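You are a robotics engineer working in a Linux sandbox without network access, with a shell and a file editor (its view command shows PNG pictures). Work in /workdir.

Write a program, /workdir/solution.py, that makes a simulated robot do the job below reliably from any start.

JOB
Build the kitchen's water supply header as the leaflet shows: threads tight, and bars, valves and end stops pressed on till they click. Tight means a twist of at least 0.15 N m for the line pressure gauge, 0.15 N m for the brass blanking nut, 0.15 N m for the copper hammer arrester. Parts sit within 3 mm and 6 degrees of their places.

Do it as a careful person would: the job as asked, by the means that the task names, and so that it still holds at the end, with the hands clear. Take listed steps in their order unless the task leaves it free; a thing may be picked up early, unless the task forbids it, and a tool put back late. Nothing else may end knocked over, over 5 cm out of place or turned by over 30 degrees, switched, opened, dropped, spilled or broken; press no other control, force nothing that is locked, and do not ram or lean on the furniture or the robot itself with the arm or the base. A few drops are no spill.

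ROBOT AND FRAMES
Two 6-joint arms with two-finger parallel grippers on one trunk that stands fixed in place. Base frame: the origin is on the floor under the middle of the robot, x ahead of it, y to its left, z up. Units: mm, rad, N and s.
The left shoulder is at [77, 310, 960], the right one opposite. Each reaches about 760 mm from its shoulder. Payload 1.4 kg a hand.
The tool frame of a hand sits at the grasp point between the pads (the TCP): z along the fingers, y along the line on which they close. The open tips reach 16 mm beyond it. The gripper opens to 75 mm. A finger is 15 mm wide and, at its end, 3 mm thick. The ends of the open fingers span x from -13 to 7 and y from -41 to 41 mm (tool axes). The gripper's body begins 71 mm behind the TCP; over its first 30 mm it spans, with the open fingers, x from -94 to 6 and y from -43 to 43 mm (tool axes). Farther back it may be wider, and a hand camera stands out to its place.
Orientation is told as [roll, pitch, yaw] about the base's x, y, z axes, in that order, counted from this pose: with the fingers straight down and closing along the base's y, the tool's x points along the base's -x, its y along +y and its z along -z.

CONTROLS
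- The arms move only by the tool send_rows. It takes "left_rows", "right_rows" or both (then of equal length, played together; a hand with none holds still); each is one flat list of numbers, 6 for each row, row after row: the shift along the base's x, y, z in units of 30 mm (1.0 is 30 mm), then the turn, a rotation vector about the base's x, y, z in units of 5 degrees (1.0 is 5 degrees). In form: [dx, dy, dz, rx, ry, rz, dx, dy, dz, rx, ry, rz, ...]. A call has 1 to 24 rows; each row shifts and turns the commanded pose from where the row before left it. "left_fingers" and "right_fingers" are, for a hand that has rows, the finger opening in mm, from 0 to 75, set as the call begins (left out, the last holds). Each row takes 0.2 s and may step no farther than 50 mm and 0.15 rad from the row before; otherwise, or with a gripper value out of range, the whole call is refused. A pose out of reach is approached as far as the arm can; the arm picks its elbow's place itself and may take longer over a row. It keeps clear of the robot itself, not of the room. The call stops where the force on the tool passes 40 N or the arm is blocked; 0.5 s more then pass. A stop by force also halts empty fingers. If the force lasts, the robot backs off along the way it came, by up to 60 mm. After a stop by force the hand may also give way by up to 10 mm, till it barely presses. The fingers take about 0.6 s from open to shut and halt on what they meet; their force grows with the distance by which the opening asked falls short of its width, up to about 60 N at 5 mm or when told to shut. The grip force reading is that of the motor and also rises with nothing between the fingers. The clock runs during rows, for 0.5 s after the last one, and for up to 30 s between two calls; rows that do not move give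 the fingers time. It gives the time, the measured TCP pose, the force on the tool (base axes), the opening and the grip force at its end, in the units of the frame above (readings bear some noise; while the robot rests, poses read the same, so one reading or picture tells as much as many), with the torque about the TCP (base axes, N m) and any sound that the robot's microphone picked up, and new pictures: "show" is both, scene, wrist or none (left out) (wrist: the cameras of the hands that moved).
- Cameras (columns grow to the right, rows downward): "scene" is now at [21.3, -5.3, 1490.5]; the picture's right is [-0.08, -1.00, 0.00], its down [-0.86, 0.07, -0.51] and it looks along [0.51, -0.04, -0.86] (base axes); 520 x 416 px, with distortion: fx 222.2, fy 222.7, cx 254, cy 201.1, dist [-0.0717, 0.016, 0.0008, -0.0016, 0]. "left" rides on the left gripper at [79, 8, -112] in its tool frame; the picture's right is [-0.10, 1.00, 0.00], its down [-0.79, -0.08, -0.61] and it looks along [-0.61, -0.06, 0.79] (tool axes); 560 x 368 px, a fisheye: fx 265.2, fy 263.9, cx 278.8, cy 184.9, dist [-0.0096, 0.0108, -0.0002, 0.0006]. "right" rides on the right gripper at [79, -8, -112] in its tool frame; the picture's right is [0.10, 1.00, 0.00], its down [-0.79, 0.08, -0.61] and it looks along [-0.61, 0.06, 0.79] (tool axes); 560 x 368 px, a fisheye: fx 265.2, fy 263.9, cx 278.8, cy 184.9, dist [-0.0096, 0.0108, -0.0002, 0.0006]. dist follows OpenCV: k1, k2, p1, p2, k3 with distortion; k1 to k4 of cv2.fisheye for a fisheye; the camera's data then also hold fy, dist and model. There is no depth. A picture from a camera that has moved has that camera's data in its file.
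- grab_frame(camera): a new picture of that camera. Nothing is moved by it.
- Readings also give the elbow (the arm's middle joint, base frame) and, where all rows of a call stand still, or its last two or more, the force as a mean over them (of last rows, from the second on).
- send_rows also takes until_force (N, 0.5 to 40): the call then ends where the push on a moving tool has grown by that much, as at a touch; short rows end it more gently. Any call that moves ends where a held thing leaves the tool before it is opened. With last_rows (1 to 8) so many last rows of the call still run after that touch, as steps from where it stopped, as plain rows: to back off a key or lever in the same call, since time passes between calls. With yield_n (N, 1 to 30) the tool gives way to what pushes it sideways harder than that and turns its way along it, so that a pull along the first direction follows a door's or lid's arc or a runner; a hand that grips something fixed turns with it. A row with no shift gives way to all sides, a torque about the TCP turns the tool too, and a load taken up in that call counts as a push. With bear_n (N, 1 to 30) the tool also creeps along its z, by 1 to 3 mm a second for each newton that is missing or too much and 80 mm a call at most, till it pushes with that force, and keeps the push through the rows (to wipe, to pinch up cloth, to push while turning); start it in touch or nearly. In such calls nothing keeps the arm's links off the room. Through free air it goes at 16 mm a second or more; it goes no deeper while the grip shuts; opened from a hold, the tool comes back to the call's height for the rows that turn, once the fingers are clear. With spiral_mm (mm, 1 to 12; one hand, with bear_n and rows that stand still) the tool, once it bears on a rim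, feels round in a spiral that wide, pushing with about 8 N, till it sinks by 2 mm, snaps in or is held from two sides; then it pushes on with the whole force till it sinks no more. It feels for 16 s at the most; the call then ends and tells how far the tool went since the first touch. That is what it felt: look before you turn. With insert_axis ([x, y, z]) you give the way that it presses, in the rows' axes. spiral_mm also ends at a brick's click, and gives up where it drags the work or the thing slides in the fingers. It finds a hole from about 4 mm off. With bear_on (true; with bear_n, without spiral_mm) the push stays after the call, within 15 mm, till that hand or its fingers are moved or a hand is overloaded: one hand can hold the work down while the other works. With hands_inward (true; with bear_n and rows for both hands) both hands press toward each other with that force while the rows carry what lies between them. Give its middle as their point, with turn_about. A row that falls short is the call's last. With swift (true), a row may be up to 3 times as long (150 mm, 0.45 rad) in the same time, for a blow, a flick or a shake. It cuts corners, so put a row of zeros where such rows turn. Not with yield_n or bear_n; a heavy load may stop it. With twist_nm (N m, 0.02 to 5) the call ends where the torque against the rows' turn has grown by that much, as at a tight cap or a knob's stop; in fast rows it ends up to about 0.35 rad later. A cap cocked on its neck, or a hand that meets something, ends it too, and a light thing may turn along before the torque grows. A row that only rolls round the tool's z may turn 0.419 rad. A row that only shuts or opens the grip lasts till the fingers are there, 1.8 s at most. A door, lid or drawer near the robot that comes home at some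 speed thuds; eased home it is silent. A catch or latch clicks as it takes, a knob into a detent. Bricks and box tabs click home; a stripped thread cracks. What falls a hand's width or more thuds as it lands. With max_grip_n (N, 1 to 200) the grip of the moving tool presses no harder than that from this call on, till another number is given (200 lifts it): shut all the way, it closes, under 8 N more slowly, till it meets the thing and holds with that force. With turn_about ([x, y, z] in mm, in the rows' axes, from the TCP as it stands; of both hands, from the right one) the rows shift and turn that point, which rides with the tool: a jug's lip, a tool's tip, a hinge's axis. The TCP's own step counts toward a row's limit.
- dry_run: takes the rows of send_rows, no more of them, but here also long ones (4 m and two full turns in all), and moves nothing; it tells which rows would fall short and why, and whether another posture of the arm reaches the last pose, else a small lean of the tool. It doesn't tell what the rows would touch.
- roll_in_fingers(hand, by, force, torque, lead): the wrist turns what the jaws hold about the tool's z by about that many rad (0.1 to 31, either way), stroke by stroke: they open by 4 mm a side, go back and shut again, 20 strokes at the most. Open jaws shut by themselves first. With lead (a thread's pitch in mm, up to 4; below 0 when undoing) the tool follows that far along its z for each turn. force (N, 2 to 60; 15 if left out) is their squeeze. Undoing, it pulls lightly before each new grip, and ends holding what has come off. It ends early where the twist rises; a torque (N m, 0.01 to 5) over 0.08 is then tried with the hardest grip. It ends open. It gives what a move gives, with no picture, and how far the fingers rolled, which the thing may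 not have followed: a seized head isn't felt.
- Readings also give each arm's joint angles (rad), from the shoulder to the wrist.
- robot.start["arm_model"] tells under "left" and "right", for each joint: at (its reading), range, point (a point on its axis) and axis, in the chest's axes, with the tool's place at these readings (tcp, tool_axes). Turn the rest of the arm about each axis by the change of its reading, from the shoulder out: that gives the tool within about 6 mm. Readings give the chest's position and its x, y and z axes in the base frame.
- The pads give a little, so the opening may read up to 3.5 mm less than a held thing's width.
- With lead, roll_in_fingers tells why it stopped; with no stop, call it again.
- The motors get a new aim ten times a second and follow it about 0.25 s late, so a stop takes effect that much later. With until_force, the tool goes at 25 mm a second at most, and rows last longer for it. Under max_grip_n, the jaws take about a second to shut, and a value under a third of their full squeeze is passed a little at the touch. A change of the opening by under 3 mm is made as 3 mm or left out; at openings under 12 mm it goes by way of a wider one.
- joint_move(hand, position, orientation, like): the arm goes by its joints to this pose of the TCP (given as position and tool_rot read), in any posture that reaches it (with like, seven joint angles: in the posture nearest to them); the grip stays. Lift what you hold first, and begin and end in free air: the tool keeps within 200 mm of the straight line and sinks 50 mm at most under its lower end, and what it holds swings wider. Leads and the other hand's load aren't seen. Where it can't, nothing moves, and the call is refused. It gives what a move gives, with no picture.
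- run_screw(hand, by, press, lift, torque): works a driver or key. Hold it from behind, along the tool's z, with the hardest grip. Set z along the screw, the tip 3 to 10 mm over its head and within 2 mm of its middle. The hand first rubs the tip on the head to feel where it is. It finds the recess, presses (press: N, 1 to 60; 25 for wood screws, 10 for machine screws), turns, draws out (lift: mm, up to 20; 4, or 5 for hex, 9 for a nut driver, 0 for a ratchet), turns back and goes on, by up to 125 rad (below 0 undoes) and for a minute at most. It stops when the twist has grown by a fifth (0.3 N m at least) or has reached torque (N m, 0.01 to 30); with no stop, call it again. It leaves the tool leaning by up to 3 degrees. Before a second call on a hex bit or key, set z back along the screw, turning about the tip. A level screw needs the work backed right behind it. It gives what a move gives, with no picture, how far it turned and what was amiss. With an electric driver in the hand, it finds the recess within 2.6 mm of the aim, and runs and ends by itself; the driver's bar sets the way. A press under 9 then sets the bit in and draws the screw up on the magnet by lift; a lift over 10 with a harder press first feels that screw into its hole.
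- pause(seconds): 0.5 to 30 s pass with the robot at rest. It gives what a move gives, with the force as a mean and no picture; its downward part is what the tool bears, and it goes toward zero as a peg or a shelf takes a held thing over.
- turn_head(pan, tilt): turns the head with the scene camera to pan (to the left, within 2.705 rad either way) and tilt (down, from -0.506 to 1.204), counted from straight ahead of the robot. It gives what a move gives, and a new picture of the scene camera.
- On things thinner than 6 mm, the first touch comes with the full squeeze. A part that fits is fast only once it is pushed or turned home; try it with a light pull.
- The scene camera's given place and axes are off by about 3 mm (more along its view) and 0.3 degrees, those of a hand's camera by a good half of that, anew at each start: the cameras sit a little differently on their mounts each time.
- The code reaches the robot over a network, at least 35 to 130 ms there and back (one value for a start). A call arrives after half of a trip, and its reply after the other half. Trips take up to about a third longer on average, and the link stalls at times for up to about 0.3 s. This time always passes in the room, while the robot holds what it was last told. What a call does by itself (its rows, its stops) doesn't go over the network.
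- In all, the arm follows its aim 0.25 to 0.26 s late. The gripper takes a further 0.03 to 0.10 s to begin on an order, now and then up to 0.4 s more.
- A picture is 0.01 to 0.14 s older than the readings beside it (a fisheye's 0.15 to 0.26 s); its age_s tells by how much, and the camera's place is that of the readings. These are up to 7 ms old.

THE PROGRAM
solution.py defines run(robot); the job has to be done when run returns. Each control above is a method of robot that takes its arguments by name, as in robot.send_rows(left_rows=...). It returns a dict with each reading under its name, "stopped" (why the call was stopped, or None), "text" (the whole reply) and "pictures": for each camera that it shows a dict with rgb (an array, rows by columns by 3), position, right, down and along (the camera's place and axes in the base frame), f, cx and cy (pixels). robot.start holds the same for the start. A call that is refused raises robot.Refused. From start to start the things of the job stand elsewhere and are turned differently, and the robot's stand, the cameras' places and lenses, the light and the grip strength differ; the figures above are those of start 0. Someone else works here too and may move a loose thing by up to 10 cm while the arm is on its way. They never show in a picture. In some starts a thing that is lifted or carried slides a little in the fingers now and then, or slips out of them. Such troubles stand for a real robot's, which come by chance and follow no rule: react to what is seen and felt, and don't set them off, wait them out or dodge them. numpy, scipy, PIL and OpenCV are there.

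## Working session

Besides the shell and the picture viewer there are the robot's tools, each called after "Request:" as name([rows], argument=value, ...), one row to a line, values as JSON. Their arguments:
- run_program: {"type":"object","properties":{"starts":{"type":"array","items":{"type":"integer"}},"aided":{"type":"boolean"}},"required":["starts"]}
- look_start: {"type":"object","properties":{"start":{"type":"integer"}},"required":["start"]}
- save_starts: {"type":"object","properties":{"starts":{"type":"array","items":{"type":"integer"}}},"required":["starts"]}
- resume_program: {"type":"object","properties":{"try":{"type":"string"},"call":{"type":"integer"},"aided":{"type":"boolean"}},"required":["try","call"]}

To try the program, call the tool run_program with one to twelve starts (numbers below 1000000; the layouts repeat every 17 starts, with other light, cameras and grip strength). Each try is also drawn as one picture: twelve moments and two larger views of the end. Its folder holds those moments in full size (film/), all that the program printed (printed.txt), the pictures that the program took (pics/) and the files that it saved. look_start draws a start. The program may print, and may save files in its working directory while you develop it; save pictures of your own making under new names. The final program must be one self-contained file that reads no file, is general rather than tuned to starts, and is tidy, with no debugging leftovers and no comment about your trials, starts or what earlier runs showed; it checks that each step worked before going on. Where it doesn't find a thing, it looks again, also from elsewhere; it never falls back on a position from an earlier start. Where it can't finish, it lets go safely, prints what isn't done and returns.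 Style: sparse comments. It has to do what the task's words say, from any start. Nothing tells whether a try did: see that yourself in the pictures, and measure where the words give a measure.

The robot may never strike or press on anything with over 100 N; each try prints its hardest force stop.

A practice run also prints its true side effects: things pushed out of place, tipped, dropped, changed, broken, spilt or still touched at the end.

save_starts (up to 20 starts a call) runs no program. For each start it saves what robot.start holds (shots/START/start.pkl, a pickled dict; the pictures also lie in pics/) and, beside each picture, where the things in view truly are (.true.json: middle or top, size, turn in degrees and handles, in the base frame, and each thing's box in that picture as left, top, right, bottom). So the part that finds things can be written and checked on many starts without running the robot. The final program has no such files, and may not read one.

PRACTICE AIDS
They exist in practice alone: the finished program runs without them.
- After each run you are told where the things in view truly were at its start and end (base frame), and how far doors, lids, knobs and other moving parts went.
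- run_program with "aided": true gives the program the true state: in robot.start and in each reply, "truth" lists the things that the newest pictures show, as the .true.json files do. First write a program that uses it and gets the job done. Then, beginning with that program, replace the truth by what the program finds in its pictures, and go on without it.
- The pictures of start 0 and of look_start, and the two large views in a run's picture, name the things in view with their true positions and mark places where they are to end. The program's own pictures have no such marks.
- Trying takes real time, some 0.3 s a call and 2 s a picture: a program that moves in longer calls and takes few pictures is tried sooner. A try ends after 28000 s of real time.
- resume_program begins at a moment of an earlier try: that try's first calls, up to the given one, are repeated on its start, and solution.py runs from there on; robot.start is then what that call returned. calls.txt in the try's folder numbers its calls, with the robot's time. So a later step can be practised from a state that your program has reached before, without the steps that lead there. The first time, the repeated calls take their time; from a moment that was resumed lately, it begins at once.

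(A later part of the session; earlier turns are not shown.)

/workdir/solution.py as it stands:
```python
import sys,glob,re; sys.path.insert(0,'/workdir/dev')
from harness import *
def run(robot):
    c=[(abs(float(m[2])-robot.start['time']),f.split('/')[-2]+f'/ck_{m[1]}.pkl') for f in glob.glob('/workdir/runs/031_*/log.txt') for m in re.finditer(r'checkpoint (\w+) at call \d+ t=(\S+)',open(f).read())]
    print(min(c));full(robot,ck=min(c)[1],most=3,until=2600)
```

View /workdir/v/a.png

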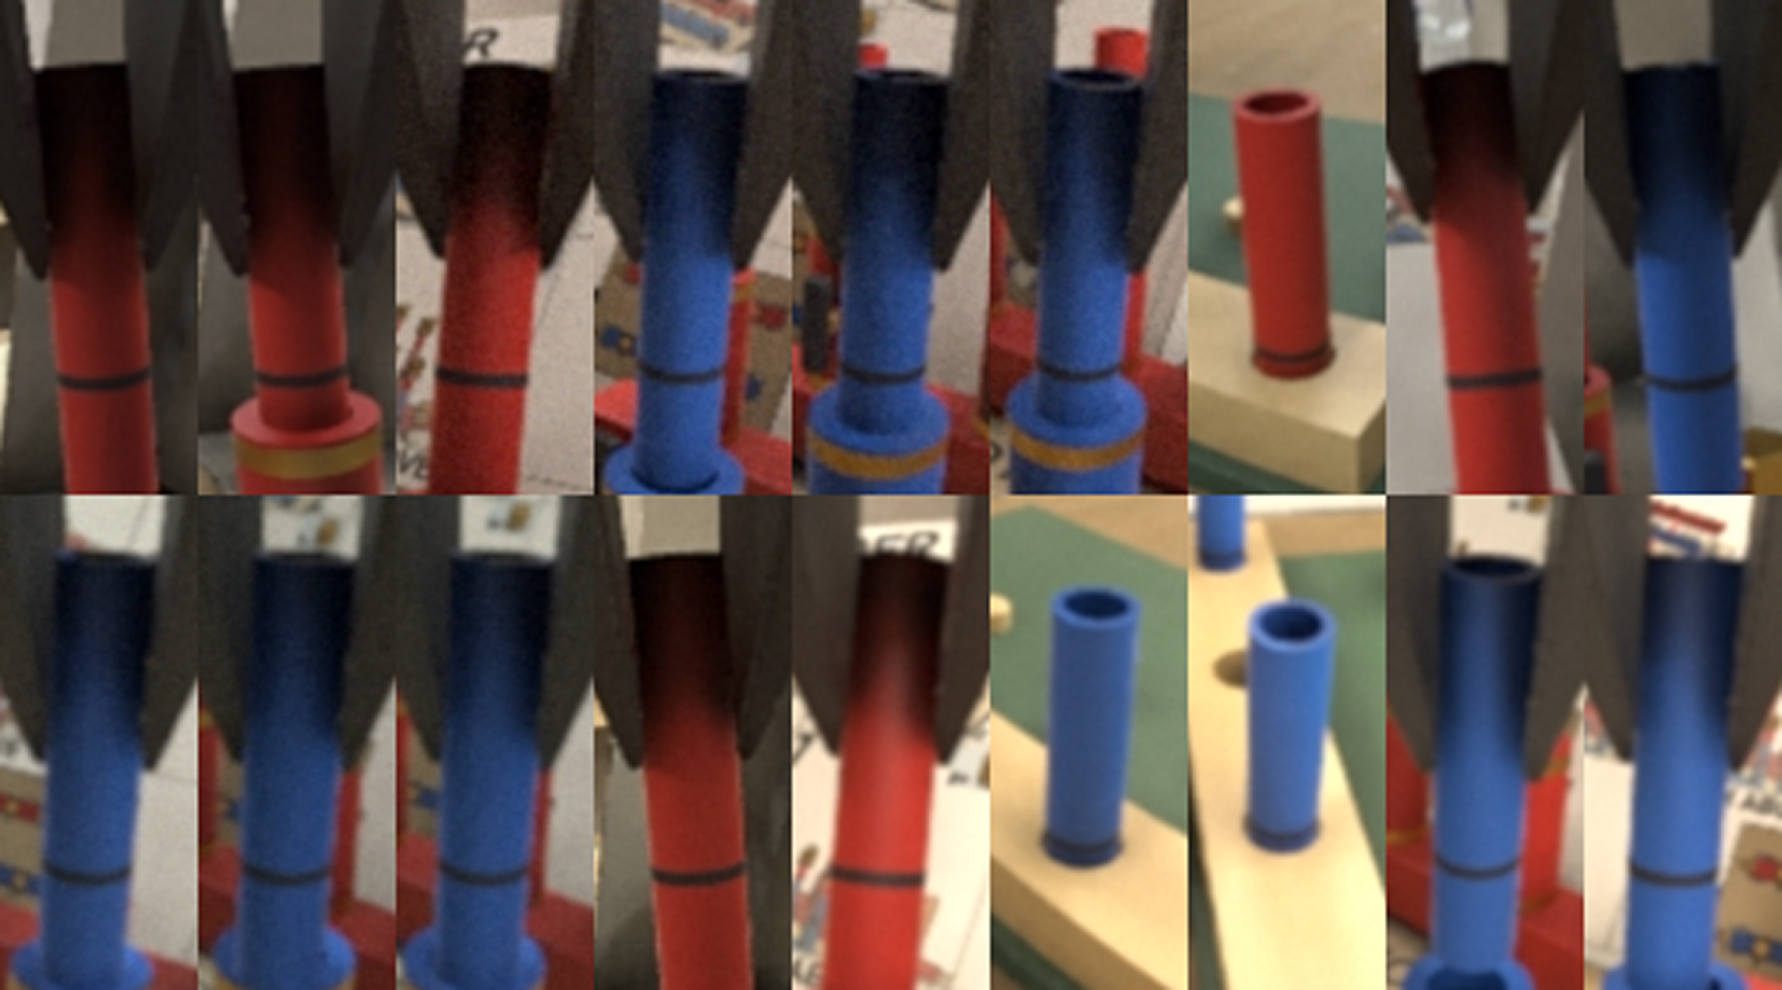

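```bash
cd /workdir && ls && wc -l src/*.py && diff -rq src v/src_032; cat build.py; cat up.py; ls runs | tail -20
```

```text
build.py
dev
pics
runs
shots
solution.py
src
start0
up.py
v
   208 src/a_base.py
   233 src/b_shapes.py
   345 src/c_world.py
   335 src/d_arm.py
   148 src/e_plan.py
   395 src/f_work.py
   298 src/g_find.py
   183 src/h_job.py
  2145 total
import glob,re,sys
HEAD='''"""Builds the water supply header: bars, blanking nut, gauge, valves, arrester, test pipes and end stops.

The outlines of the known parts are fitted to the cameras' pictures. One joint estimate holds the poses of all
things and the errors of both arms, and each look refines it. Every part is looked at before it is taken, in the
fingers, and on its seat.
"""
'''
text='\n\n'.join(open(f).read().rstrip('\n')+'\n' for f in sorted(glob.glob('/workdir/src/*.py')))
text=''.join(l for l in text.splitlines(True) if not re.match(r'\s*self\.(trace|shown)\(',l))
assert 'trace' not in text and 'shown(' not in text
out=sys.argv[1] if len(sys.argv)>1 else '/workdir/solution.py'
open(out,'w').write(HEAD+text);compile(HEAD+text,out,'exec');print(len(text.splitlines()),'lines')
import re
def sub(f,a,b,n=1):
    p='/workdir/src/'+f+'.py';s=open(p).read()
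    assert s.count(a)>=1,(f,a[:60])
    assert n==0 or s.count(a)==n,(f,a[:60],s.count(a))
    open(p,'w').write(s.replace(a,b))
def between(f,a,b,new):
    """replace from a (inclusive) up to b (exclusive)"""
    p='/workdir/src/'+f+'.py';s=open(p).read()
    assert s.count(a)==1,(f,a,s.count(a))
    i=s.index(a);j=s.index(b,i+1) if b else len(s)
    open(p,'w').write(s[:i]+new+s[j:])
029_start3
030_start102
030_start108
030_start111
030_start114
030_start116
030_start19
030_start21
030_start22
031_start119
031_start121
031_start123
031_start124
031_start125
031_start128
031_start131
031_start133
032_start125
033_start128
034_start131
```

```bash
cd /workdir && cat src/a_base.py src/b_shapes.py
```

```text
import copy
import itertools

import cv2
import numpy as np
from numpy.linalg import norm
from scipy.spatial import ConvexHull
from scipy.spatial.transform import Rotation

DEG = np.pi / 180
EX, EY, EZ = np.eye(3)
FINGERS_DOWN = np.diag([-1.0, 1.0, -1.0])


# ---------------------------------------------------------------- geometry

def unit(v):
    v = np.asarray(v, float)
    return v / (norm(v, axis=-1, keepdims=True) + 1e-12)


def cross(a, b):
    a, b = np.asarray(a, float), np.asarray(b, float)
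    return a[..., [1, 2, 0]] * b[..., [2, 0, 1]] - a[..., [2, 0, 1]] * b[..., [1, 2, 0]]


def skew(v):
    return np.array([[0, -v[2], v[1]], [v[2], 0, -v[0]], [-v[1], v[0], 0.0]])


def rot(w):
    return cv2.Rodrigues(np.array(w, float))[0]


def rotvec(R):
    return Rotation.from_matrix(R).as_rotvec()


def pose(p=(0, 0, 0), R=None):
    T = np.eye(4)
    T[:3, 3] = p
    if R is not None:
        T[:3, :3] = R
    return T


def inverse(T):
    return pose(-T[:3, :3].T @ T[:3, 3], T[:3, :3].T)


def apply(T, points):
    return np.asarray(points, float) @ T[:3, :3].T + T[:3, 3]


def carried(poses, points):
    return points @ np.swapaxes(poses[..., :3, :3], -1, -2) + poses[..., None, :3, 3]


def nudged(T, step):
    return pose(T[:3, 3] + step[:3], rot(step[3:]) @ T[:3, :3])


def shifted(T, shift):
    return pose(T[:3, 3] + shift, T[:3, :3])


def difference(A, B):
    return np.r_[A[:3, 3] - B[:3, 3], rotvec(A[:3, :3] @ B[:3, :3].T)]


def lever(arm):
    """Carries a small shift and turn over to a point that lies `arm` away."""
    M = np.eye(6)
    M[:3, 3:] = -skew(arm)
    return M


def both(R):
    return np.kron(np.eye(2), R)


def upright(p, yaw=0.0):
    return pose(p, rot(EZ * yaw))


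def heading(v):
    return np.arctan2(v[1], v[0])


def wrap(angle, period=2 * np.pi):
    return (angle + period / 2) % period - period / 2


def angle_between(a, b):
    return np.arctan2(norm(cross(a, b)), np.dot(a, b))


def turn_onto(a, b):
    return rot(unit(cross(a, b)) * angle_between(a, b))


def tool_pose(p, yaw, tilt):
    return pose(p, rot(EZ * yaw) @ rot(-EY * tilt) @ FINGERS_DOWN)


def nearest_rotation(M):
    u, _, v = np.linalg.svd(np.array(M, float))
    return u @ v


class Lens:
    def __init__(self, picture):
        self.f = np.array([picture["f"], picture.get("fy", picture["f"])])
        self.c = np.array([picture["cx"], picture["cy"]])
        self.k = np.r_[picture.get("dist", []), np.zeros(5)]
        self.fisheye = picture.get("model") == "fisheye"

    def project(self, X):
        k = self.k
        if self.fisheye:
            r = np.hypot(X[..., 0], X[..., 1]) + 1e-9
            t = np.arctan2(r, X[..., 2])
            s = t * t
            t = t * (1 + s * (k[0] + s * (k[1] + s * (k[2] + s * k[3]))))
            return X[..., :2] * (t / r)[..., None] * self.f + self.c
        z = np.maximum(X[..., 2], 1e-3)
        x, y = np.clip(X[..., 0] / z, -2, 2), np.clip(X[..., 1] / z, -2, 2)
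        s = x * x + y * y
        g = 1 + s * (k[0] + s * (k[1] + s * k[4]))
        return np.stack([x * g + 2 * k[2] * x * y + k[3] * (s + 2 * x * x),
                         y * g + 2 * k[3] * x * y + k[2] * (s + 2 * y * y)], -1) * self.f + self.c

    def rays(self, uv):
        m = (uv - self.c) / self.f
        for _ in range(8):
            if self.fisheye:
                t = norm(m, axis=-1, keepdims=True) + 1e-9
                X = np.concatenate([m * np.sin(t) / t, np.cos(t)], -1)
            else:
                X = np.concatenate([m, np.ones_like(m[..., :1])], -1)
            m = m + (uv - self.project(X)) / self.f
        return unit(X)

    def slopes(self, X):
        return np.stack([self.project(X + 0.05 * e) - self.project(X - 0.05 * e) for e in np.eye(3)], -1) * 10


def camera_pose(picture):
    axes = np.array([picture["right"], picture["down"], picture["along"]], float).T
    return pose(picture["position"], nearest_rotation(axes))


class Chain:
    """Kinematics of one arm: a swivel, three parallel hinges, the wrist's yaw and its roll."""

    JOINTS = [0, 1, 3, 4, 5, 6]
    SQUARE = np.array([0, 90, 90, 0, 90, 0]) * DEG
    LINK_WEIGHTS = np.array([11.8, 9.8, 3.9, 3.9, 6.9])

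    def __init__(self, start, side):
        model = start["arm_model"][side]
        chest = np.array(start["chest position"], float)
        self.zero = self.start_q = np.array(model["at"])[self.JOINTS]
        self.low, self.high = np.array(model["range"])[self.JOINTS].T
        self.points = np.array(model["point"])[self.JOINTS] + chest
        self.axes = unit(np.array(model["axis"])[self.JOINTS])
        self.tool = self.start_tool = pose(model["tcp"] + chest, nearest_rotation(np.array(model["tool_axes"]).T))
        tool, J, p = self.forward(self.SQUARE)
        p[:, 1], p[5, 0] = p[0, 1], p[3, 0]
        self.zero, self.points, self.axes = self.SQUARE, p, np.round(J[3:].T)
        self.tool = pose([tool[0, 3], p[0, 1], tool[2, 3]], FINGERS_DOWN)

    def forward(self, q):
        """The tool's pose, its slopes against the joints and the joints' places, for one set of angles or many."""
        angles, K = (q - self.zero)[..., None, None], cross(np.eye(3), self.axes[:, None])
        M = np.zeros(q.shape + (4, 4)) + np.eye(4)
        M[..., :3, :3] += np.sin(angles) * K + (1 - np.cos(angles)) * (K @ K)
        M[..., :3, 3] = self.points - (M[..., :3, :3] @ self.points[..., None])[..., 0]
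        for i in range(1, 6):
            M[..., i, :, :] = M[..., i - 1, :, :] @ M[..., i, :, :]
        points = (M[..., :3, :3] @ self.points[..., None])[..., 0] + M[..., :3, 3]
        axes = (M[..., :3, :3] @ self.axes[..., None])[..., 0]
        T = M[..., 5, :, :] @ self.tool
        return T, np.swapaxes(np.concatenate([cross(axes, T[..., None, :3, 3] - points), axes], -1), -1, -2), points

    def gravity(self, q):
        T, J, p = self.forward(q)
        centres = np.vstack([(p[1:4] + p[2:5]) / 2, p[5], apply(T, [-35, 0, -95])])
        moments = cross(centres[None] - p[:, None], -EZ) * self.LINK_WEIGHTS[None, :, None] / 1000
        return np.triu(np.einsum("ijk,ki->ij", moments, J[3:]), -1).sum(1)

    def solve(self, T):
        """Joint angles for one tool pose or many; the elbow is straight where a pose is too far off."""
        p = self.points
        R = T[..., :3, :3] @ FINGERS_DOWN
        wrist = T[..., :3, 3] + R @ ([p[3, 0], p[3, 1], p[4, 2]] - self.tool[:3, 3]) - p[0]
        swivel = np.arctan2(wrist[..., 1], wrist[..., 0])
        c, s = np.cos(swivel)[..., None], np.sin(swivel)[..., None]
        ahead, aside = c * R[..., 0, :] + s * R[..., 1, :], c * R[..., 1, :] - s * R[..., 0, :]
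        pitch = np.arctan2(ahead[..., 2], R[..., 2, 2])
        shoulder, upper, fore, neck = (p[i, 0] - p[j, 0] - 1j * (p[i, 2] - p[j, 2]) for i, j in ((1, 0), (2, 1), (3, 2), (4, 3)))
        span = norm(wrist[..., :2], axis=-1) - 1j * wrist[..., 2] - shoulder - 1j * neck.imag * np.exp(1j * pitch)
        elbow = np.arccos(np.clip((abs(span) ** 2 - abs(upper) ** 2 - abs(fore) ** 2) / (2 * abs(upper * fore)), -1, 1))
        second = elbow - np.angle(fore / upper)
        first = np.angle(span / (upper + fore * np.exp(1j * second)))
        turns = [swivel, first, second, wrap(pitch - first - second),
                 -np.arcsin(np.clip(aside[..., 2], -1, 1)), np.arctan2(aside[..., 0], aside[..., 1])]
        return self.SQUARE + np.stack(turns, -1) * self.axes.sum(1)
# ---------------------------------------------------------------- shapes of the things

ROW = 50
BENCH_HEIGHT, BODY_HEIGHT = 740, 885
PORTS = (-90, -30, 30, 90)
FITTINGS = {"red": ("valve", "valve", "nut", "arrester"), "blue": ("valve", "valve", "valve", "gauge")}
PAINTS = {
    "red": (165, 42, 38), "blue": (42, 76, 160), "green": (62, 80, 62), "wood": (175, 148, 112),
    "black": (36, 35, 36), "brass": (160, 115, 42), "copper": (150, 75, 35), "white": (205, 203, 200),
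    "red bore": (70, 14, 12), "blue bore": (14, 26, 70), "grey": (130, 130, 125), "bench": (155, 122, 85),
    "brass bore": (80, 55, 22),
}
PAINT = {name: i for i, name in enumerate(PAINTS)}
METAL = np.isin(list(PAINTS), ["brass", "copper", "grey", "brass bore"])
ALONG_X = pose(R=rot(EY * np.pi / 2))
RING = np.array([rot(EZ * i * np.pi / 10)[:, 0] for i in range(20)])
CLUSTER = np.vstack([np.zeros(3), RING[::5]])


def colour_features(rgb):
    r, g, b = np.moveaxis(np.log(np.asarray(rgb, np.float32) + 14), -1, 0)
    return np.stack([r - g, b - g, 0.15 * (r + g + b)], -1)


TINTS = colour_features(list(PAINTS.values()))


class Shape:
    """Convex solids, with points on their edges and on the axes of their round faces."""

    def __init__(self):
        self.solids, self.edges, self.barrels, self.parts, self.balls, self.marks = [], [], [], [], [], []

    def solid(self, corners, paint):
        planes = ConvexHull(corners).equations
        planes = planes[np.unique(np.round(planes, 3), axis=0, return_index=True)[1]]
        middle = (corners.min(0) + corners.max(0)) / 2
        self.solids.append((planes, PAINT[paint], middle, norm(corners - middle, axis=1).max()))
        self.parts.append(corners)

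    def line(self, a, b, spacing=3.0):
        a, b = np.array(a, float), np.array(b, float)
        length = norm(b - a)
        if length > 3.5:
            count = int(np.clip(length / spacing - 0.2, 1, 24))
            self.edges += [np.r_[a + (b - a) * (i + 1) / (count + 1), unit(b - a)] for i in range(count)]

    def prism(self, outline, z0, z1, paint, inset=1.0):
        low, high = (np.c_[outline * k, np.full(len(outline), z)] for k, z in ((1, z0), (inset, z1)))
        self.solid(np.vstack([low, high]), paint)
        for i in range(len(outline)):
            self.line(high[i - 1], high[i])
            self.line(low[i], high[i])
            if z1 - z0 > 3:
                self.line(low[i - 1], low[i])

    def box(self, x, y, z, paint):
        self.prism(np.array([[x[0], y[0]], [x[1], y[0]], [x[1], y[1]], [x[0], y[1]]], float), *z, paint)

    def hexagon(self, flats, z0, z1, paint, inset=1.0):
        a = (np.arange(6) + 0.5) * np.pi / 3
        self.prism(np.c_[np.cos(a), np.sin(a)] * flats / np.sqrt(3), z0, z1, paint, inset)

    def lathe(self, profile, paint, frame=np.eye(4), rims=None):
        self.solid(apply(frame, np.vstack([RING * r + EZ * z for z, r in profile])), paint)
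        for i in range(len(profile)) if rims is None else rims:
            z, r = profile[i]
            self.edges += list(np.c_[apply(frame, RING * r + EZ * z), cross(EZ, RING) @ frame[:3, :3].T])
        for (z0, r0), (z1, r1) in zip(profile, profile[1:]):
            if r0 == r1 and z1 - z0 > 3:
                count = int(np.clip((z1 - z0) / 3 - 0.2, 1, 20))
                self.barrels += [np.r_[apply(frame, EZ * z), frame[:3, 2], r0]
                                 for z in np.linspace(z0, z1, count + 2)[1:-1]]

    def mark(self, paints, points):
        """Points at which a picture from above shows one of these paints."""
        self.marks += [([PAINT[paint] for paint in paints.split()], point) for point in points]

    def done(self):
        self.edges, self.barrels = np.reshape(self.edges, (-1, 6)), np.reshape(self.barrels, (-1, 7))
        self.corners = np.vstack(self.parts)
        self.skin = self.edges[np.unique(np.round(self.edges[:, :3] / 6), axis=0, return_index=True)[1], :3]
        self.middle = (self.corners.min(0) + self.corners.max(0)) / 2
        self.reach = norm(self.corners - self.middle, axis=1).max()
        return self

    def outline(self, eye):
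        centre, axis, radius = self.barrels[:, :3], self.barrels[:, 3:6], self.barrels[:, 6:]
        toward = eye - centre
        toward -= axis * (toward * axis).sum(1, keepdims=True)
        sine = np.minimum(radius / (norm(toward, axis=1, keepdims=True) + 1e-9), 1)
        front, side = unit(toward) * sine * radius, cross(axis, unit(toward)) * np.sqrt(1 - sine ** 2) * radius
        edges = [self.edges, np.c_[centre + front + side, axis], np.c_[centre + front - side, axis]]
        for centre, radius in self.balls:
            sine, facing = min(radius / norm(eye - centre), 1), turn_onto(EZ, eye - centre)
            rim = (RING * np.sqrt(1 - sine ** 2) + EZ * sine) * radius
            edges.append(np.c_[centre + rim @ facing.T, cross(EZ, RING) @ facing.T])
        edges = np.vstack(edges)
        return edges[:, :3], edges[:, 3:]

    def cast(self, eye, rays):
        depth, paint = np.full(len(rays), np.inf), np.full(len(rays), -1)
        for planes, colour, middle, reach in self.solids:
            toward = middle - eye
            near = np.flatnonzero(rays @ toward > np.sqrt(max(toward @ toward - reach ** 2, 0)) - 1e-6
                                  if toward @ toward > reach ** 2 else np.ones(len(rays)))
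            if len(near):
                closing = rays[near] @ planes[:, :3].T
                t = -(planes[:, :3] @ eye + planes[:, 3]) / np.where(closing == 0, 1e-12, closing)
                enter, leave = np.where(closing < 0, t, 0).max(1), np.where(closing >= 0, t, np.inf).min(1)
                hit = (enter < leave) & (enter < depth[near])
                depth[near[hit]], paint[near[hit]] = enter[hit], colour
        return depth, paint

    def distance(self, points):
        return np.min([(points @ planes[:, :3].T + planes[:, 3]).max(-1) for planes, *_ in self.solids], 0)


def board_shape():
    s = Shape()
    s.box((-104.2, 104.2), (-170.2, 170.2), (-16, 0), "wood")
    for x, paint in ((ROW, "red"), (-ROW, "blue")):
        s.box((x - 9.8, x + 9.8), (-100, 100), (0, 0.2), paint)
        s.mark(paint, [(x, y, 0) for y in (0, -92, -45, 45, 92)])
        for end in (1, -1):
            for wall in (1, -1):
                s.box((x + wall * 14.8, x + wall * 18.9), (end * 112.6, end * 130), (0, 29.5), "black")
            s.box((x - 14.8, x + 14.8), (end * 112.6, end * 136.8), (0, 7.1), "black")
            s.box((x - 18.2, x + 18.2), (end * 136.8, end * 139.5), (0, 12.1), "black")
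    return s.done()


def bar_shape(paint):
    s = Shape()
    s.box((-134.7, 134.7), (-13.4, 13.4), (0, 27.7), paint)
    s.lathe([(-156.5, 7.1), (-134.7, 7.1)], "brass", shifted(ALONG_X, EZ * 13.9))
    for x, fitting in zip(PORTS, FITTINGS[paint]):
        if fitting == "valve":
            s.lathe([(27.7, 7.8), (44.1, 7.8), (45.6, 6.3)], "copper", pose(EX * x), rims=(0, 2))
        else:
            s.lathe([(27.7, 7.5), (39.2, 7.5)], "brass", pose(EX * x))
    s.mark(paint, [(x, 0, 20) for x in (0, -120, -60, 60, 120)])
    s.mark("brass", [(-146, 0, 14)])
    return s.done()


def valve_shape(paint):
    s = Shape()
    s.lathe([(0, 13), (58, 13)], paint)
    s.lathe([(1.5, 13.1), (6, 13.1)], "brass", rims=(1,))
    s.lathe([(52, 13.1), (56.5, 13.1)], "brass", rims=(0,))
    s.lathe([(-0.1, 7.8), (0, 7.8)], paint + " bore", rims=(0,))
    s.lathe([(58, 7.8), (58.1, 7.8)], paint + " bore", rims=(1,))
    s.lathe([(12, 3.5), (18.4, 3.5)], "brass", shifted(ALONG_X, EZ * 29), rims=())
    s.box((18.4, 25), (-3.3, 3.3), (13.8, 44.3), "black")
    s.mark(paint, [(0, y, z) for y in (0, -7, 7) for z in (29, 13, 45)])
    return s.done()


def pipe_shape(paint):
    s = Shape()
    s.lathe([(0, 7.7), (75, 7.7)], paint)
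    s.lathe([(21.1, 7.8), (24.5, 7.8)], "black")
    s.lathe([(-0.1, 5.8), (0, 5.8)], paint + " bore", rims=(0,))
    s.lathe([(75, 5.8), (75.1, 5.8)], paint + " bore", rims=(1,))
    s.mark(paint, [(0, 0, z) for z in (37, 10, 52, 67)])
    return s.done()


def stop_shape():
    s = Shape()
    s.lathe([(0, 12.25), (3.9, 12.25)], "grey", rims=(0,))
    s.lathe([(3.9, 12.3), (22.8, 12.3), (26, 9.5)], "brass")
    s.lathe([(-0.1, 7.7), (0, 7.7)], "brass bore", rims=(0,))
    s.mark("brass", CLUSTER * 7 + EZ * 15)
    return s.done()


def nut_shape():
    s = Shape()
    s.hexagon(25.15, 0, 21, "brass")
    s.hexagon(25.15, 21, 22.9, "brass", inset=0.87)
    s.lathe([(-0.1, 7.7), (0, 7.7)], "brass bore", rims=(0,))
    s.mark("brass", CLUSTER * 7 + EZ * 13)
    return s.done()


def gauge_shape():
    s = Shape()
    s.hexagon(25.1, 0, 14.1, "brass")
    s.lathe([(14.1, 6.8), (27.4, 6.8)], "brass", rims=())
    s.lathe([(27.4, 24.65), (48.1, 24.65)], "black")
    s.lathe([(48.1, 22.25), (48.3, 22.25)], "white", rims=(1,))
    s.mark("white black", CLUSTER * 14 + EZ * 40)
    s.mark("brass white", [(0, 0, 7)])
    return s.done()


def arrester_shape():
    s = Shape()
    s.hexagon(25.1, 0, 14.75, "brass")
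    dome = [(91.5 + 12.33 * np.sin(a), 12.33 * np.cos(a)) for a in np.radians([0, 25, 50, 75])]
    s.lathe([(14.75, 12.33)] + dome, "copper", rims=(0,))
    s.balls.append((EZ * 91.5, 12.33))
    s.mark("copper", [(0, 0, z) for z in (52, 30, 72, 92)])
    return s.done()


def tray_shape(racked):
    s = Shape()
    s.box((-140, 140), (-90, 90), (-9.2, 0), "green")
    if racked:
        s.box((-134.8, 134.8), (51.2, 84.8), (0, 19), "wood")
    for x in np.linspace(-112, 112, 5) if racked else (-84, 0, 84):
        s.lathe([(0, 6.1), (9.4, 6.1)], "wood", pose([x, 2 if racked else -2, 0]), rims=(1,))
    s.mark("green", itertools.product((-28, -130, -84, 28, 84, 130), (30, -30, -45), [0]))
    return s.done()


SHAPES = dict(bar=bar_shape, valve=valve_shape, pipe=pipe_shape, stop=stop_shape, nut=nut_shape,
              gauge=gauge_shape, arrester=arrester_shape)


def hand_shape(gap):
    """The hand with some room to spare, for what it hides in a picture."""
    s = Shape()
    for side in (1, -1):
        y = gap / 2
        tip = [[x, y + t, 18] for x in (8.5, -6) for t in (-0.8, 3.5)]
        root = [[x, y + t, z] for x in (10, -80) for t in (-0.8, 30) for z in (-50, -72)]
        s.solid(np.array(tip + root) * [1, side, 1], "black")
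    s.solid(np.array(list(itertools.product((12, -94), (-50, 50), (-62, -160)))), "black")
    return s.done()
```

```bash
cd /workdir && cat src/c_world.py
```

```text
# ---------------------------------------------------------------- seeing

def spd_inverse(M):
    scale = 1 / np.sqrt(np.diag(M))
    scale = scale[:, None] * scale[None]
    return np.linalg.inv(M * scale) * scale


def spread(mm, degrees):
    return np.diag(np.r_[np.broadcast_to(mm, 3), np.broadcast_to(degrees, 3) * DEG] ** 2)


def sample(image, uv):
    flat = uv.reshape(-1, uv.shape[-2], 2).astype(np.float32)
    out = cv2.remap(image, flat, None, cv2.INTER_LINEAR, borderMode=cv2.BORDER_REPLICATE)
    return out.reshape(uv.shape[:-1] + (-1,))


class Angles:
    """Six uncertain joint angles."""

    def __init__(self, value=np.zeros(6)):
        self.value = value

    def move(self, step):
        self.value = self.value + step


class Frame:
    """An uncertain pose."""

    def __init__(self, T):
        self.value = T

    def move(self, step):
        self.value = nudged(self.value, step)


class Stance:
    """An arm at rest: its readings, and how the true joints differ from them."""

    def __init__(self, arm, q, gap, slack):
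        self.arm, self.q, self.gap, self.slack = arm, q, gap, slack
        self.known = None

    def carry(self, frame):
        """Pose of a frame that rides on the tool, and its slopes against each unknown."""
        q = self.q + self.arm.offsets.value + self.slack.value
        if self.known is None or (self.known[0] != q).any():
            self.known = (q, *self.arm.chain.forward(q))
        _, tool, J, _ = self.known
        base = self.arm.base.value
        tool = base @ shifted(tool, -self.arm.chain.points[0])
        T = tool @ frame.value
        J = lever(T[:3, 3] - tool[:3, 3]) @ both(base[:3, :3]) @ J
        return T, [(self.arm.offsets, J), (self.slack, J), (frame, both(tool[:3, :3])),
                   (self.arm.base, lever(T[:3, 3] - base[:3, 3]))]

    def tool(self):
        return self.carry(Frame(np.eye(4)))[0]


class Thing:
    def __init__(self, kind, colour, shape, frame=None, holder=None):
        self.kind, self.colour, self.shape, self.frame, self.holder = kind, colour, shape, frame, holder
        self.name = f"{colour} {kind}".strip()

    @property
    def T(self):
        return self.holder.stance.carry(self.frame)[0] if self.holder else self.frame.value

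    @property
    def p(self):
        return self.T[:3, 3]


class Shot:
    def __init__(self, picture, mount, arm, stances):
        self.lens, self.mount, self.arm, self.stances = Lens(picture), mount, arm, stances
        self.rgb = np.ascontiguousarray(np.asarray(picture["rgb"], np.uint8)[..., :3])
        self.blurs = {}

    def camera(self):
        if self.arm:
            return self.stances[self.arm].carry(self.mount)
        return self.mount.value, [(self.mount, np.eye(6))]

    def relative(self, frame, holder):
        """Pose of a frame as the camera sees it, and its slopes against each unknown."""
        C, camera_slopes = self.camera()
        T, slopes = self.stances[holder].carry(frame) if holder else (frame.value, [(frame, np.eye(6))])
        turn = both(C[:3, :3].T)
        back = -turn @ lever(T[:3, 3] - C[:3, 3])
        return inverse(C) @ T, [(u, turn @ J) for u, J in slopes] + [(u, back @ J) for u, J in camera_slopes]

    def tints(self, uv, blur):
        if blur not in self.blurs:
            smooth = cv2.GaussianBlur(colour_features(self.rgb), (0, 0), blur)
            self.blurs[blur] = np.clip(smooth * 48 + 128.5, 0, 255).astype(np.uint8)
        return (sample(self.blurs[blur], uv).astype(np.float32) - 128) / 48

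    def shows(self, uv, margin=4):
        size = np.array(self.rgb.shape[1::-1])
        inside = ((uv > margin) & (uv < size - 1 - margin)).all(-1)
        return inside & (norm(uv - size / 2, axis=-1) < 0.51 * size[0]) if self.lens.fisheye else inside


class Outline:
    """The edges of a thing that a shot should show, with the paints on their two sides."""

    def __init__(self, shot, thing, scenery, reach=1.5):
        self.shot, self.thing = shot, thing
        self.T, self.slopes = shot.relative(thing.frame, thing.holder)
        points, along = thing.shape.outline(inverse(self.T)[:3, 3])
        X = apply(self.T, points)
        uv = shot.lens.project(X)
        keep = shot.shows(uv) & (X[:, 2] > 5)
        X, uv, along = X[keep], uv[keep], along[keep] @ self.T[:3, :3].T
        optics = shot.lens.slopes(X)
        along = np.einsum("nij,nj->ni", optics, along)
        normal = unit(along) @ np.array([[0, 1], [-1, 0]])
        rays = np.vstack([unit(X), shot.lens.rays(np.vstack([uv - reach * normal, uv + reach * normal]))])
        own, paint = self.cast(thing.shape, self.T, rays)
        depth, clear = own.copy(), np.ones(len(rays), bool)
        far = np.tile(norm(X, axis=1), 3)
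        toward = unit(apply(self.T, thing.shape.middle))
        cone = np.arccos(np.clip(rays @ toward, -1, 1)).max(initial=0)
        for other, shape, T in scenery:
            middle = apply(T, shape.middle)
            if other is thing or (norm(middle) > shape.reach and
                                  angle_between(middle, toward) > cone + np.arcsin(shape.reach / norm(middle))):
                continue
            t, colour = self.cast(shape, T, rays)
            paint, depth = np.where(t < depth, colour, paint), np.minimum(t, depth)
            clear &= t > far - 2.5
        paint = np.where(paint < 0, PAINT["bench"], paint).reshape(3, -1)
        mine = (np.isfinite(own) & (own <= depth)).reshape(3, -1)
        free = (own > far - 1.2).reshape(3, -1)[0] & (mine[1] | mine[2])
        telling = (paint[1] != paint[2]) | METAL[paint[1]]
        keep = free & telling & clear.reshape(3, -1).all(0) & (norm(along, axis=1) * far[:len(X)] > 0.15 * shot.lens.f[0])
        cells = np.c_[np.floor(uv / 2), np.floor(wrap(np.arctan2(*normal.T), np.pi) / 0.8)]
        first = np.flatnonzero(keep)[np.unique(cells[keep], axis=0, return_index=True)[1]]
        self.X, self.uv, self.normal, self.paints = X[first], uv[first], normal[first], paint[1:, first]
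        self.outward = (mine[1] * 1.0 - mine[2])[first]
        self.contrast = TINTS[self.paints[1]] - TINTS[self.paints[0]]
        self.shiny = METAL[self.paints].any(0)
        self.optics = np.concatenate([optics[first], cross((self.X - self.T[:3, 3])[:, None], optics[first])], 2)
        self.J = np.einsum("ni,nij->nj", self.normal, self.optics)

    @staticmethod
    def cast(shape, T, rays):
        return shape.cast(inverse(T)[:3, 3], rays @ T[:3, :3])

    def agreement(self, step):
        """How well colour steps across the edges match the expected ones, from 0 to 1."""
        want, size = norm(self.contrast, axis=1) + 1e-6, norm(step, axis=-1) + 1e-6
        along = (step * self.contrast).sum(-1) / want
        match = np.clip(2.5 * along / (want + 0.15), 0, 1) * np.clip(2 * along / size - 0.6, 0, 1)
        return np.maximum(match, np.where(self.shiny, 0.45, 0.08) * np.clip(size / 0.3, 0, 1))

    def scores(self, twists, width):
        pick = self.uv + np.einsum("nij,kj->kni", self.optics, twists)
        after, before = (self.shot.tints(pick + k * width * self.normal, 0.45 * width) for k in (1, -1))
        return self.agreement(after - before)

    def find_edges(self, span):
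        offsets = np.arange(-span - 2, span + 2.01, 0.5)
        line = self.uv + offsets[:, None, None] * self.normal
        aside = self.normal[:, ::-1] * [1, -1]
        rgb = sum(sample(self.shot.rgb, line + k * aside).astype(np.float32) for k in (-1, 0, 1)) / 3
        rgb = cv2.GaussianBlur(rgb, (1, 5), sigmaX=0, sigmaY=1.0)
        sharp, tint = norm(rgb[2:] - rgb[:-2], axis=2), colour_features(rgb)
        before, here, after = sharp[2:-4], sharp[3:-3], sharp[4:-2]
        weight = self.agreement(tint[7:-1] - tint[1:-7]) * (here > before) * (here >= after) * np.clip(here / 6, 0, 1)
        weight *= np.sqrt(here / (cv2.dilate(here, np.ones((9, 1), np.uint8)) + 1e-6))
        place = offsets[4:-4, None] + 0.25 * (before - after) / np.minimum(before - 2 * here + after, -1e-6)
        best = np.argsort(-weight, axis=0)[:3]
        self.found, self.weight = np.take_along_axis(place, best, 0), np.take_along_axis(weight, best, 0)

    def pull(self, twist, doubt):
        """Normal equations for the thing's pose, from the edges found near the outline after this twist."""
        variance = 0.3 ** 2 + doubt
        off = self.found - self.J @ twist
        likely = self.weight * np.exp(-0.5 * off ** 2 / (variance + 0.35 ** 2))
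        share = likely / (likely.sum(0) + 0.12)
        self.held = share.sum(0)
        off = (share * off).sum(0) / (self.held + 1e-9)
        w = self.held / variance
        # Blur widens a whole outline and shading shifts it; such errors don't average out along it.
        A = np.c_[self.J, 0.35 * self.outward, 0.12 * self.normal, off]
        M = A.T @ (A * w[:, None])
        M = M - M[:, 6:9] @ np.linalg.solve(M[6:9, 6:9] + np.eye(3), M[6:9])
        return M[:6, :6], M[:6, 9]


class Sighting:
    def __init__(self, outline, twist):
        self.shot, self.thing = outline.shot, outline.thing
        self.frame, self.holder = self.thing.frame, self.thing.holder
        self.T = nudged(outline.T, twist)
        self.H, self.g = outline.pull(twist, 0)
        self.count, self.held = len(outline.uv), outline.held.sum()


def quality(sightings):
    return sum(s.held for s in sightings) / (sum(s.count for s in sightings) + 4)


class World:
    """A joint estimate of the arms' errors, the cameras' mounts and the poses of all things."""

    def __init__(self):
        self.unknowns, self.things, self.sightings = [], [], []
        self.info, self.away, self.covariance = np.zeros((0, 0)), np.zeros(0), None
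        self.random = np.random.default_rng(0)

    def rows(self, unknowns):
        return np.concatenate([6 * self.unknowns.index(u) + np.arange(6) for u in unknowns])

    def add(self, unknown, noise, links=()):
        """Takes in an unknown that is a sum of linked ones and of this noise."""
        self.unknowns.append(unknown)
        self.info, self.away = np.pad(self.info, (0, 6)), np.pad(self.away, (0, 6))
        rows = self.rows([unknown] + [u for u, _ in links])
        A = np.hstack([np.eye(6)] + [-M for _, M in links])
        np.add.at(self.info, np.ix_(rows, rows), A.T @ spd_inverse(noise) @ A)
        self.away[-6:] = -A @ self.away[rows]
        self.covariance = None
        return unknown

    def normal_equations(self):
        H, g = self.info.copy(), -self.info @ self.away
        for s in self.sightings:
            T, slopes = s.shot.relative(s.frame, s.holder)
            rows, G = self.rows([u for u, _ in slopes]), np.hstack([J for _, J in slopes])
            np.add.at(H, np.ix_(rows, rows), G.T @ s.H @ G)
            np.add.at(g, rows, G.T @ (s.g - s.H @ difference(T, s.T)))
        return H, g

    def relax(self, rounds=2):
        for _ in range(rounds):
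            H, g = self.normal_equations()
            self.covariance = spd_inverse(H)
            step = self.covariance @ g
            self.away = self.away + step
            for unknown, part in zip(self.unknowns, step.reshape(-1, 6)):
                unknown.move(part)

    def doubt(self, unknowns):
        if self.covariance is None:
            self.covariance = spd_inverse(self.normal_equations()[0])
        rows = self.rows(unknowns)
        return self.covariance[np.ix_(rows, rows)]

    def settle(self, needed):
        """Folds the sightings into the estimate and forgets the unknowns that are no longer needed."""
        needed = [u for u in self.unknowns if u in needed]
        self.covariance = self.doubt(needed)
        self.unknowns, self.sightings = needed, []
        self.info, self.away = spd_inverse(self.covariance), np.zeros(6 * len(needed))

    def scenery(self, shot, also=()):
        to_camera = inverse(shot.camera()[0])
        items = [(t, t.shape, shot.relative(t.frame, t.holder)[0]) for t in dict.fromkeys([*self.things, *also])]
        return items + [(None, stance.arm.cover(stance.gap), to_camera @ stance.tool()) for stance in shot.stances.values()]

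    def outlines(self, shots, things, reach=1.5, least=5):
        found = []
        for shot in shots:
            scenery = self.scenery(shot, things)
            for thing, shape, T in scenery:
                middle = apply(T, shape.middle)
                if thing in things and (norm(middle) < 2 * shape.reach or middle[2] > 0 and shot.shows(
                        shot.lens.project(middle), -shot.lens.f[0] * shape.reach / norm(middle))):
                    outline = Outline(shot, thing, scenery, reach)
                    if len(outline.uv) >= least:
                        found.append(outline)
        return found

    @staticmethod
    def gains(outline, unknowns):
        G = np.zeros((6, len(unknowns), 6))
        for u, J in outline.slopes:
            G[:, unknowns.index(u)] += J
        return G.reshape(6, -1)

    def match(self, shots, things, widths=(), rounds=2):
        """Fits the things' outlines to the shots, after a search at these blurs. Leaves the estimate as it was."""
        unknowns = list(dict.fromkeys(u for s in shots for t in things for u, _ in s.relative(t.frame, t.holder)[1]))
        values = [u.value for u in unknowns]
        covariance = self.doubt(unknowns)
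        info, moved, sightings = spd_inverse(covariance), np.zeros(len(covariance)), []

        def advance(step):
            moved[:] += step
            for u, part in zip(unknowns, step.reshape(-1, 6)):
                u.move(part)

        for width in widths:
            outlines = self.outlines(shots, things, min(width, 2.0))
            if outlines:
                step, covariance = self.search(outlines, unknowns, covariance, info, moved, width)
                advance(step)
        for turn in range(rounds):
            outlines = self.outlines(shots, things)
            gains = [self.gains(o, unknowns) for o in outlines]
            doubts = [np.minimum(np.einsum("ni,ij,nj->n", o.J, G @ covariance @ G.T, o.J), 9 / 9 ** turn)
                      for o, G in zip(outlines, gains)]
            for o, doubt in zip(outlines, doubts):
                o.find_edges(np.clip(np.ceil(2.5 * np.sqrt(doubt.max())), 3, 7))
            step = np.zeros(len(moved))
            for cooling in (1, 1, 0.4, 0.15, 0.05, 0, 0)[3 * (turn > 0):]:
                H, g = info.copy(), -info @ (moved + step)
                for o, G, doubt in zip(outlines, gains, doubts):
                    own_H, own_g = o.pull(G @ step, cooling * doubt)
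                    H, g = H + G.T @ own_H @ G, g + G.T @ own_g
                step += spd_inverse(H) @ g
            sightings = [Sighting(o, G @ step) for o, G in zip(outlines, gains)]
            advance(step)
        for u, value in zip(unknowns, values):
            u.value = value
        return sightings

    def search(self, outlines, unknowns, covariance, info, moved, width):
        """Tries many poses within the doubt, and narrows it around the best."""
        gains = [self.gains(o, unknowns) for o in outlines]
        root = np.linalg.cholesky(covariance)
        seen = sum(root.T @ G.T @ o.J.T @ o.J @ G @ root for o, G in zip(outlines, gains))
        count = sum(len(o.uv) for o in outlines)
        sizes, ways = np.linalg.eigh(seen / count)
        sizes, ways = np.sqrt(np.maximum(sizes, 1e-9)) / width, root @ ways
        wide = sizes > 0.25
        best, scale = np.zeros(wide.sum()), np.ones(wide.sum())
        for tries in (int(np.clip(60 * np.prod(1 + 2 * sizes[wide]), 100, 4000)), 200) if wide.any() else ():
            z = best + self.random.normal(size=(tries, len(best))) * scale * (np.arange(tries) > 0)[:, None]
            steps = z @ ways[:, wide].T
            score = sum(o.scores(steps @ G.T, width).sum(1) for o, G in zip(outlines, gains)) / count
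            score -= 0.004 * np.einsum("ki,ki->k", (moved + steps) @ info, moved + steps)
            best, scale = z[score.argmax()], np.minimum(1, 0.5 / sizes[wide])
        narrow = ways * np.minimum(1, 0.7 / sizes)
        return ways[:, wide] @ best, narrow @ narrow.T

    def accept(self, sightings):
        self.sightings += sightings
        self.relax()
```

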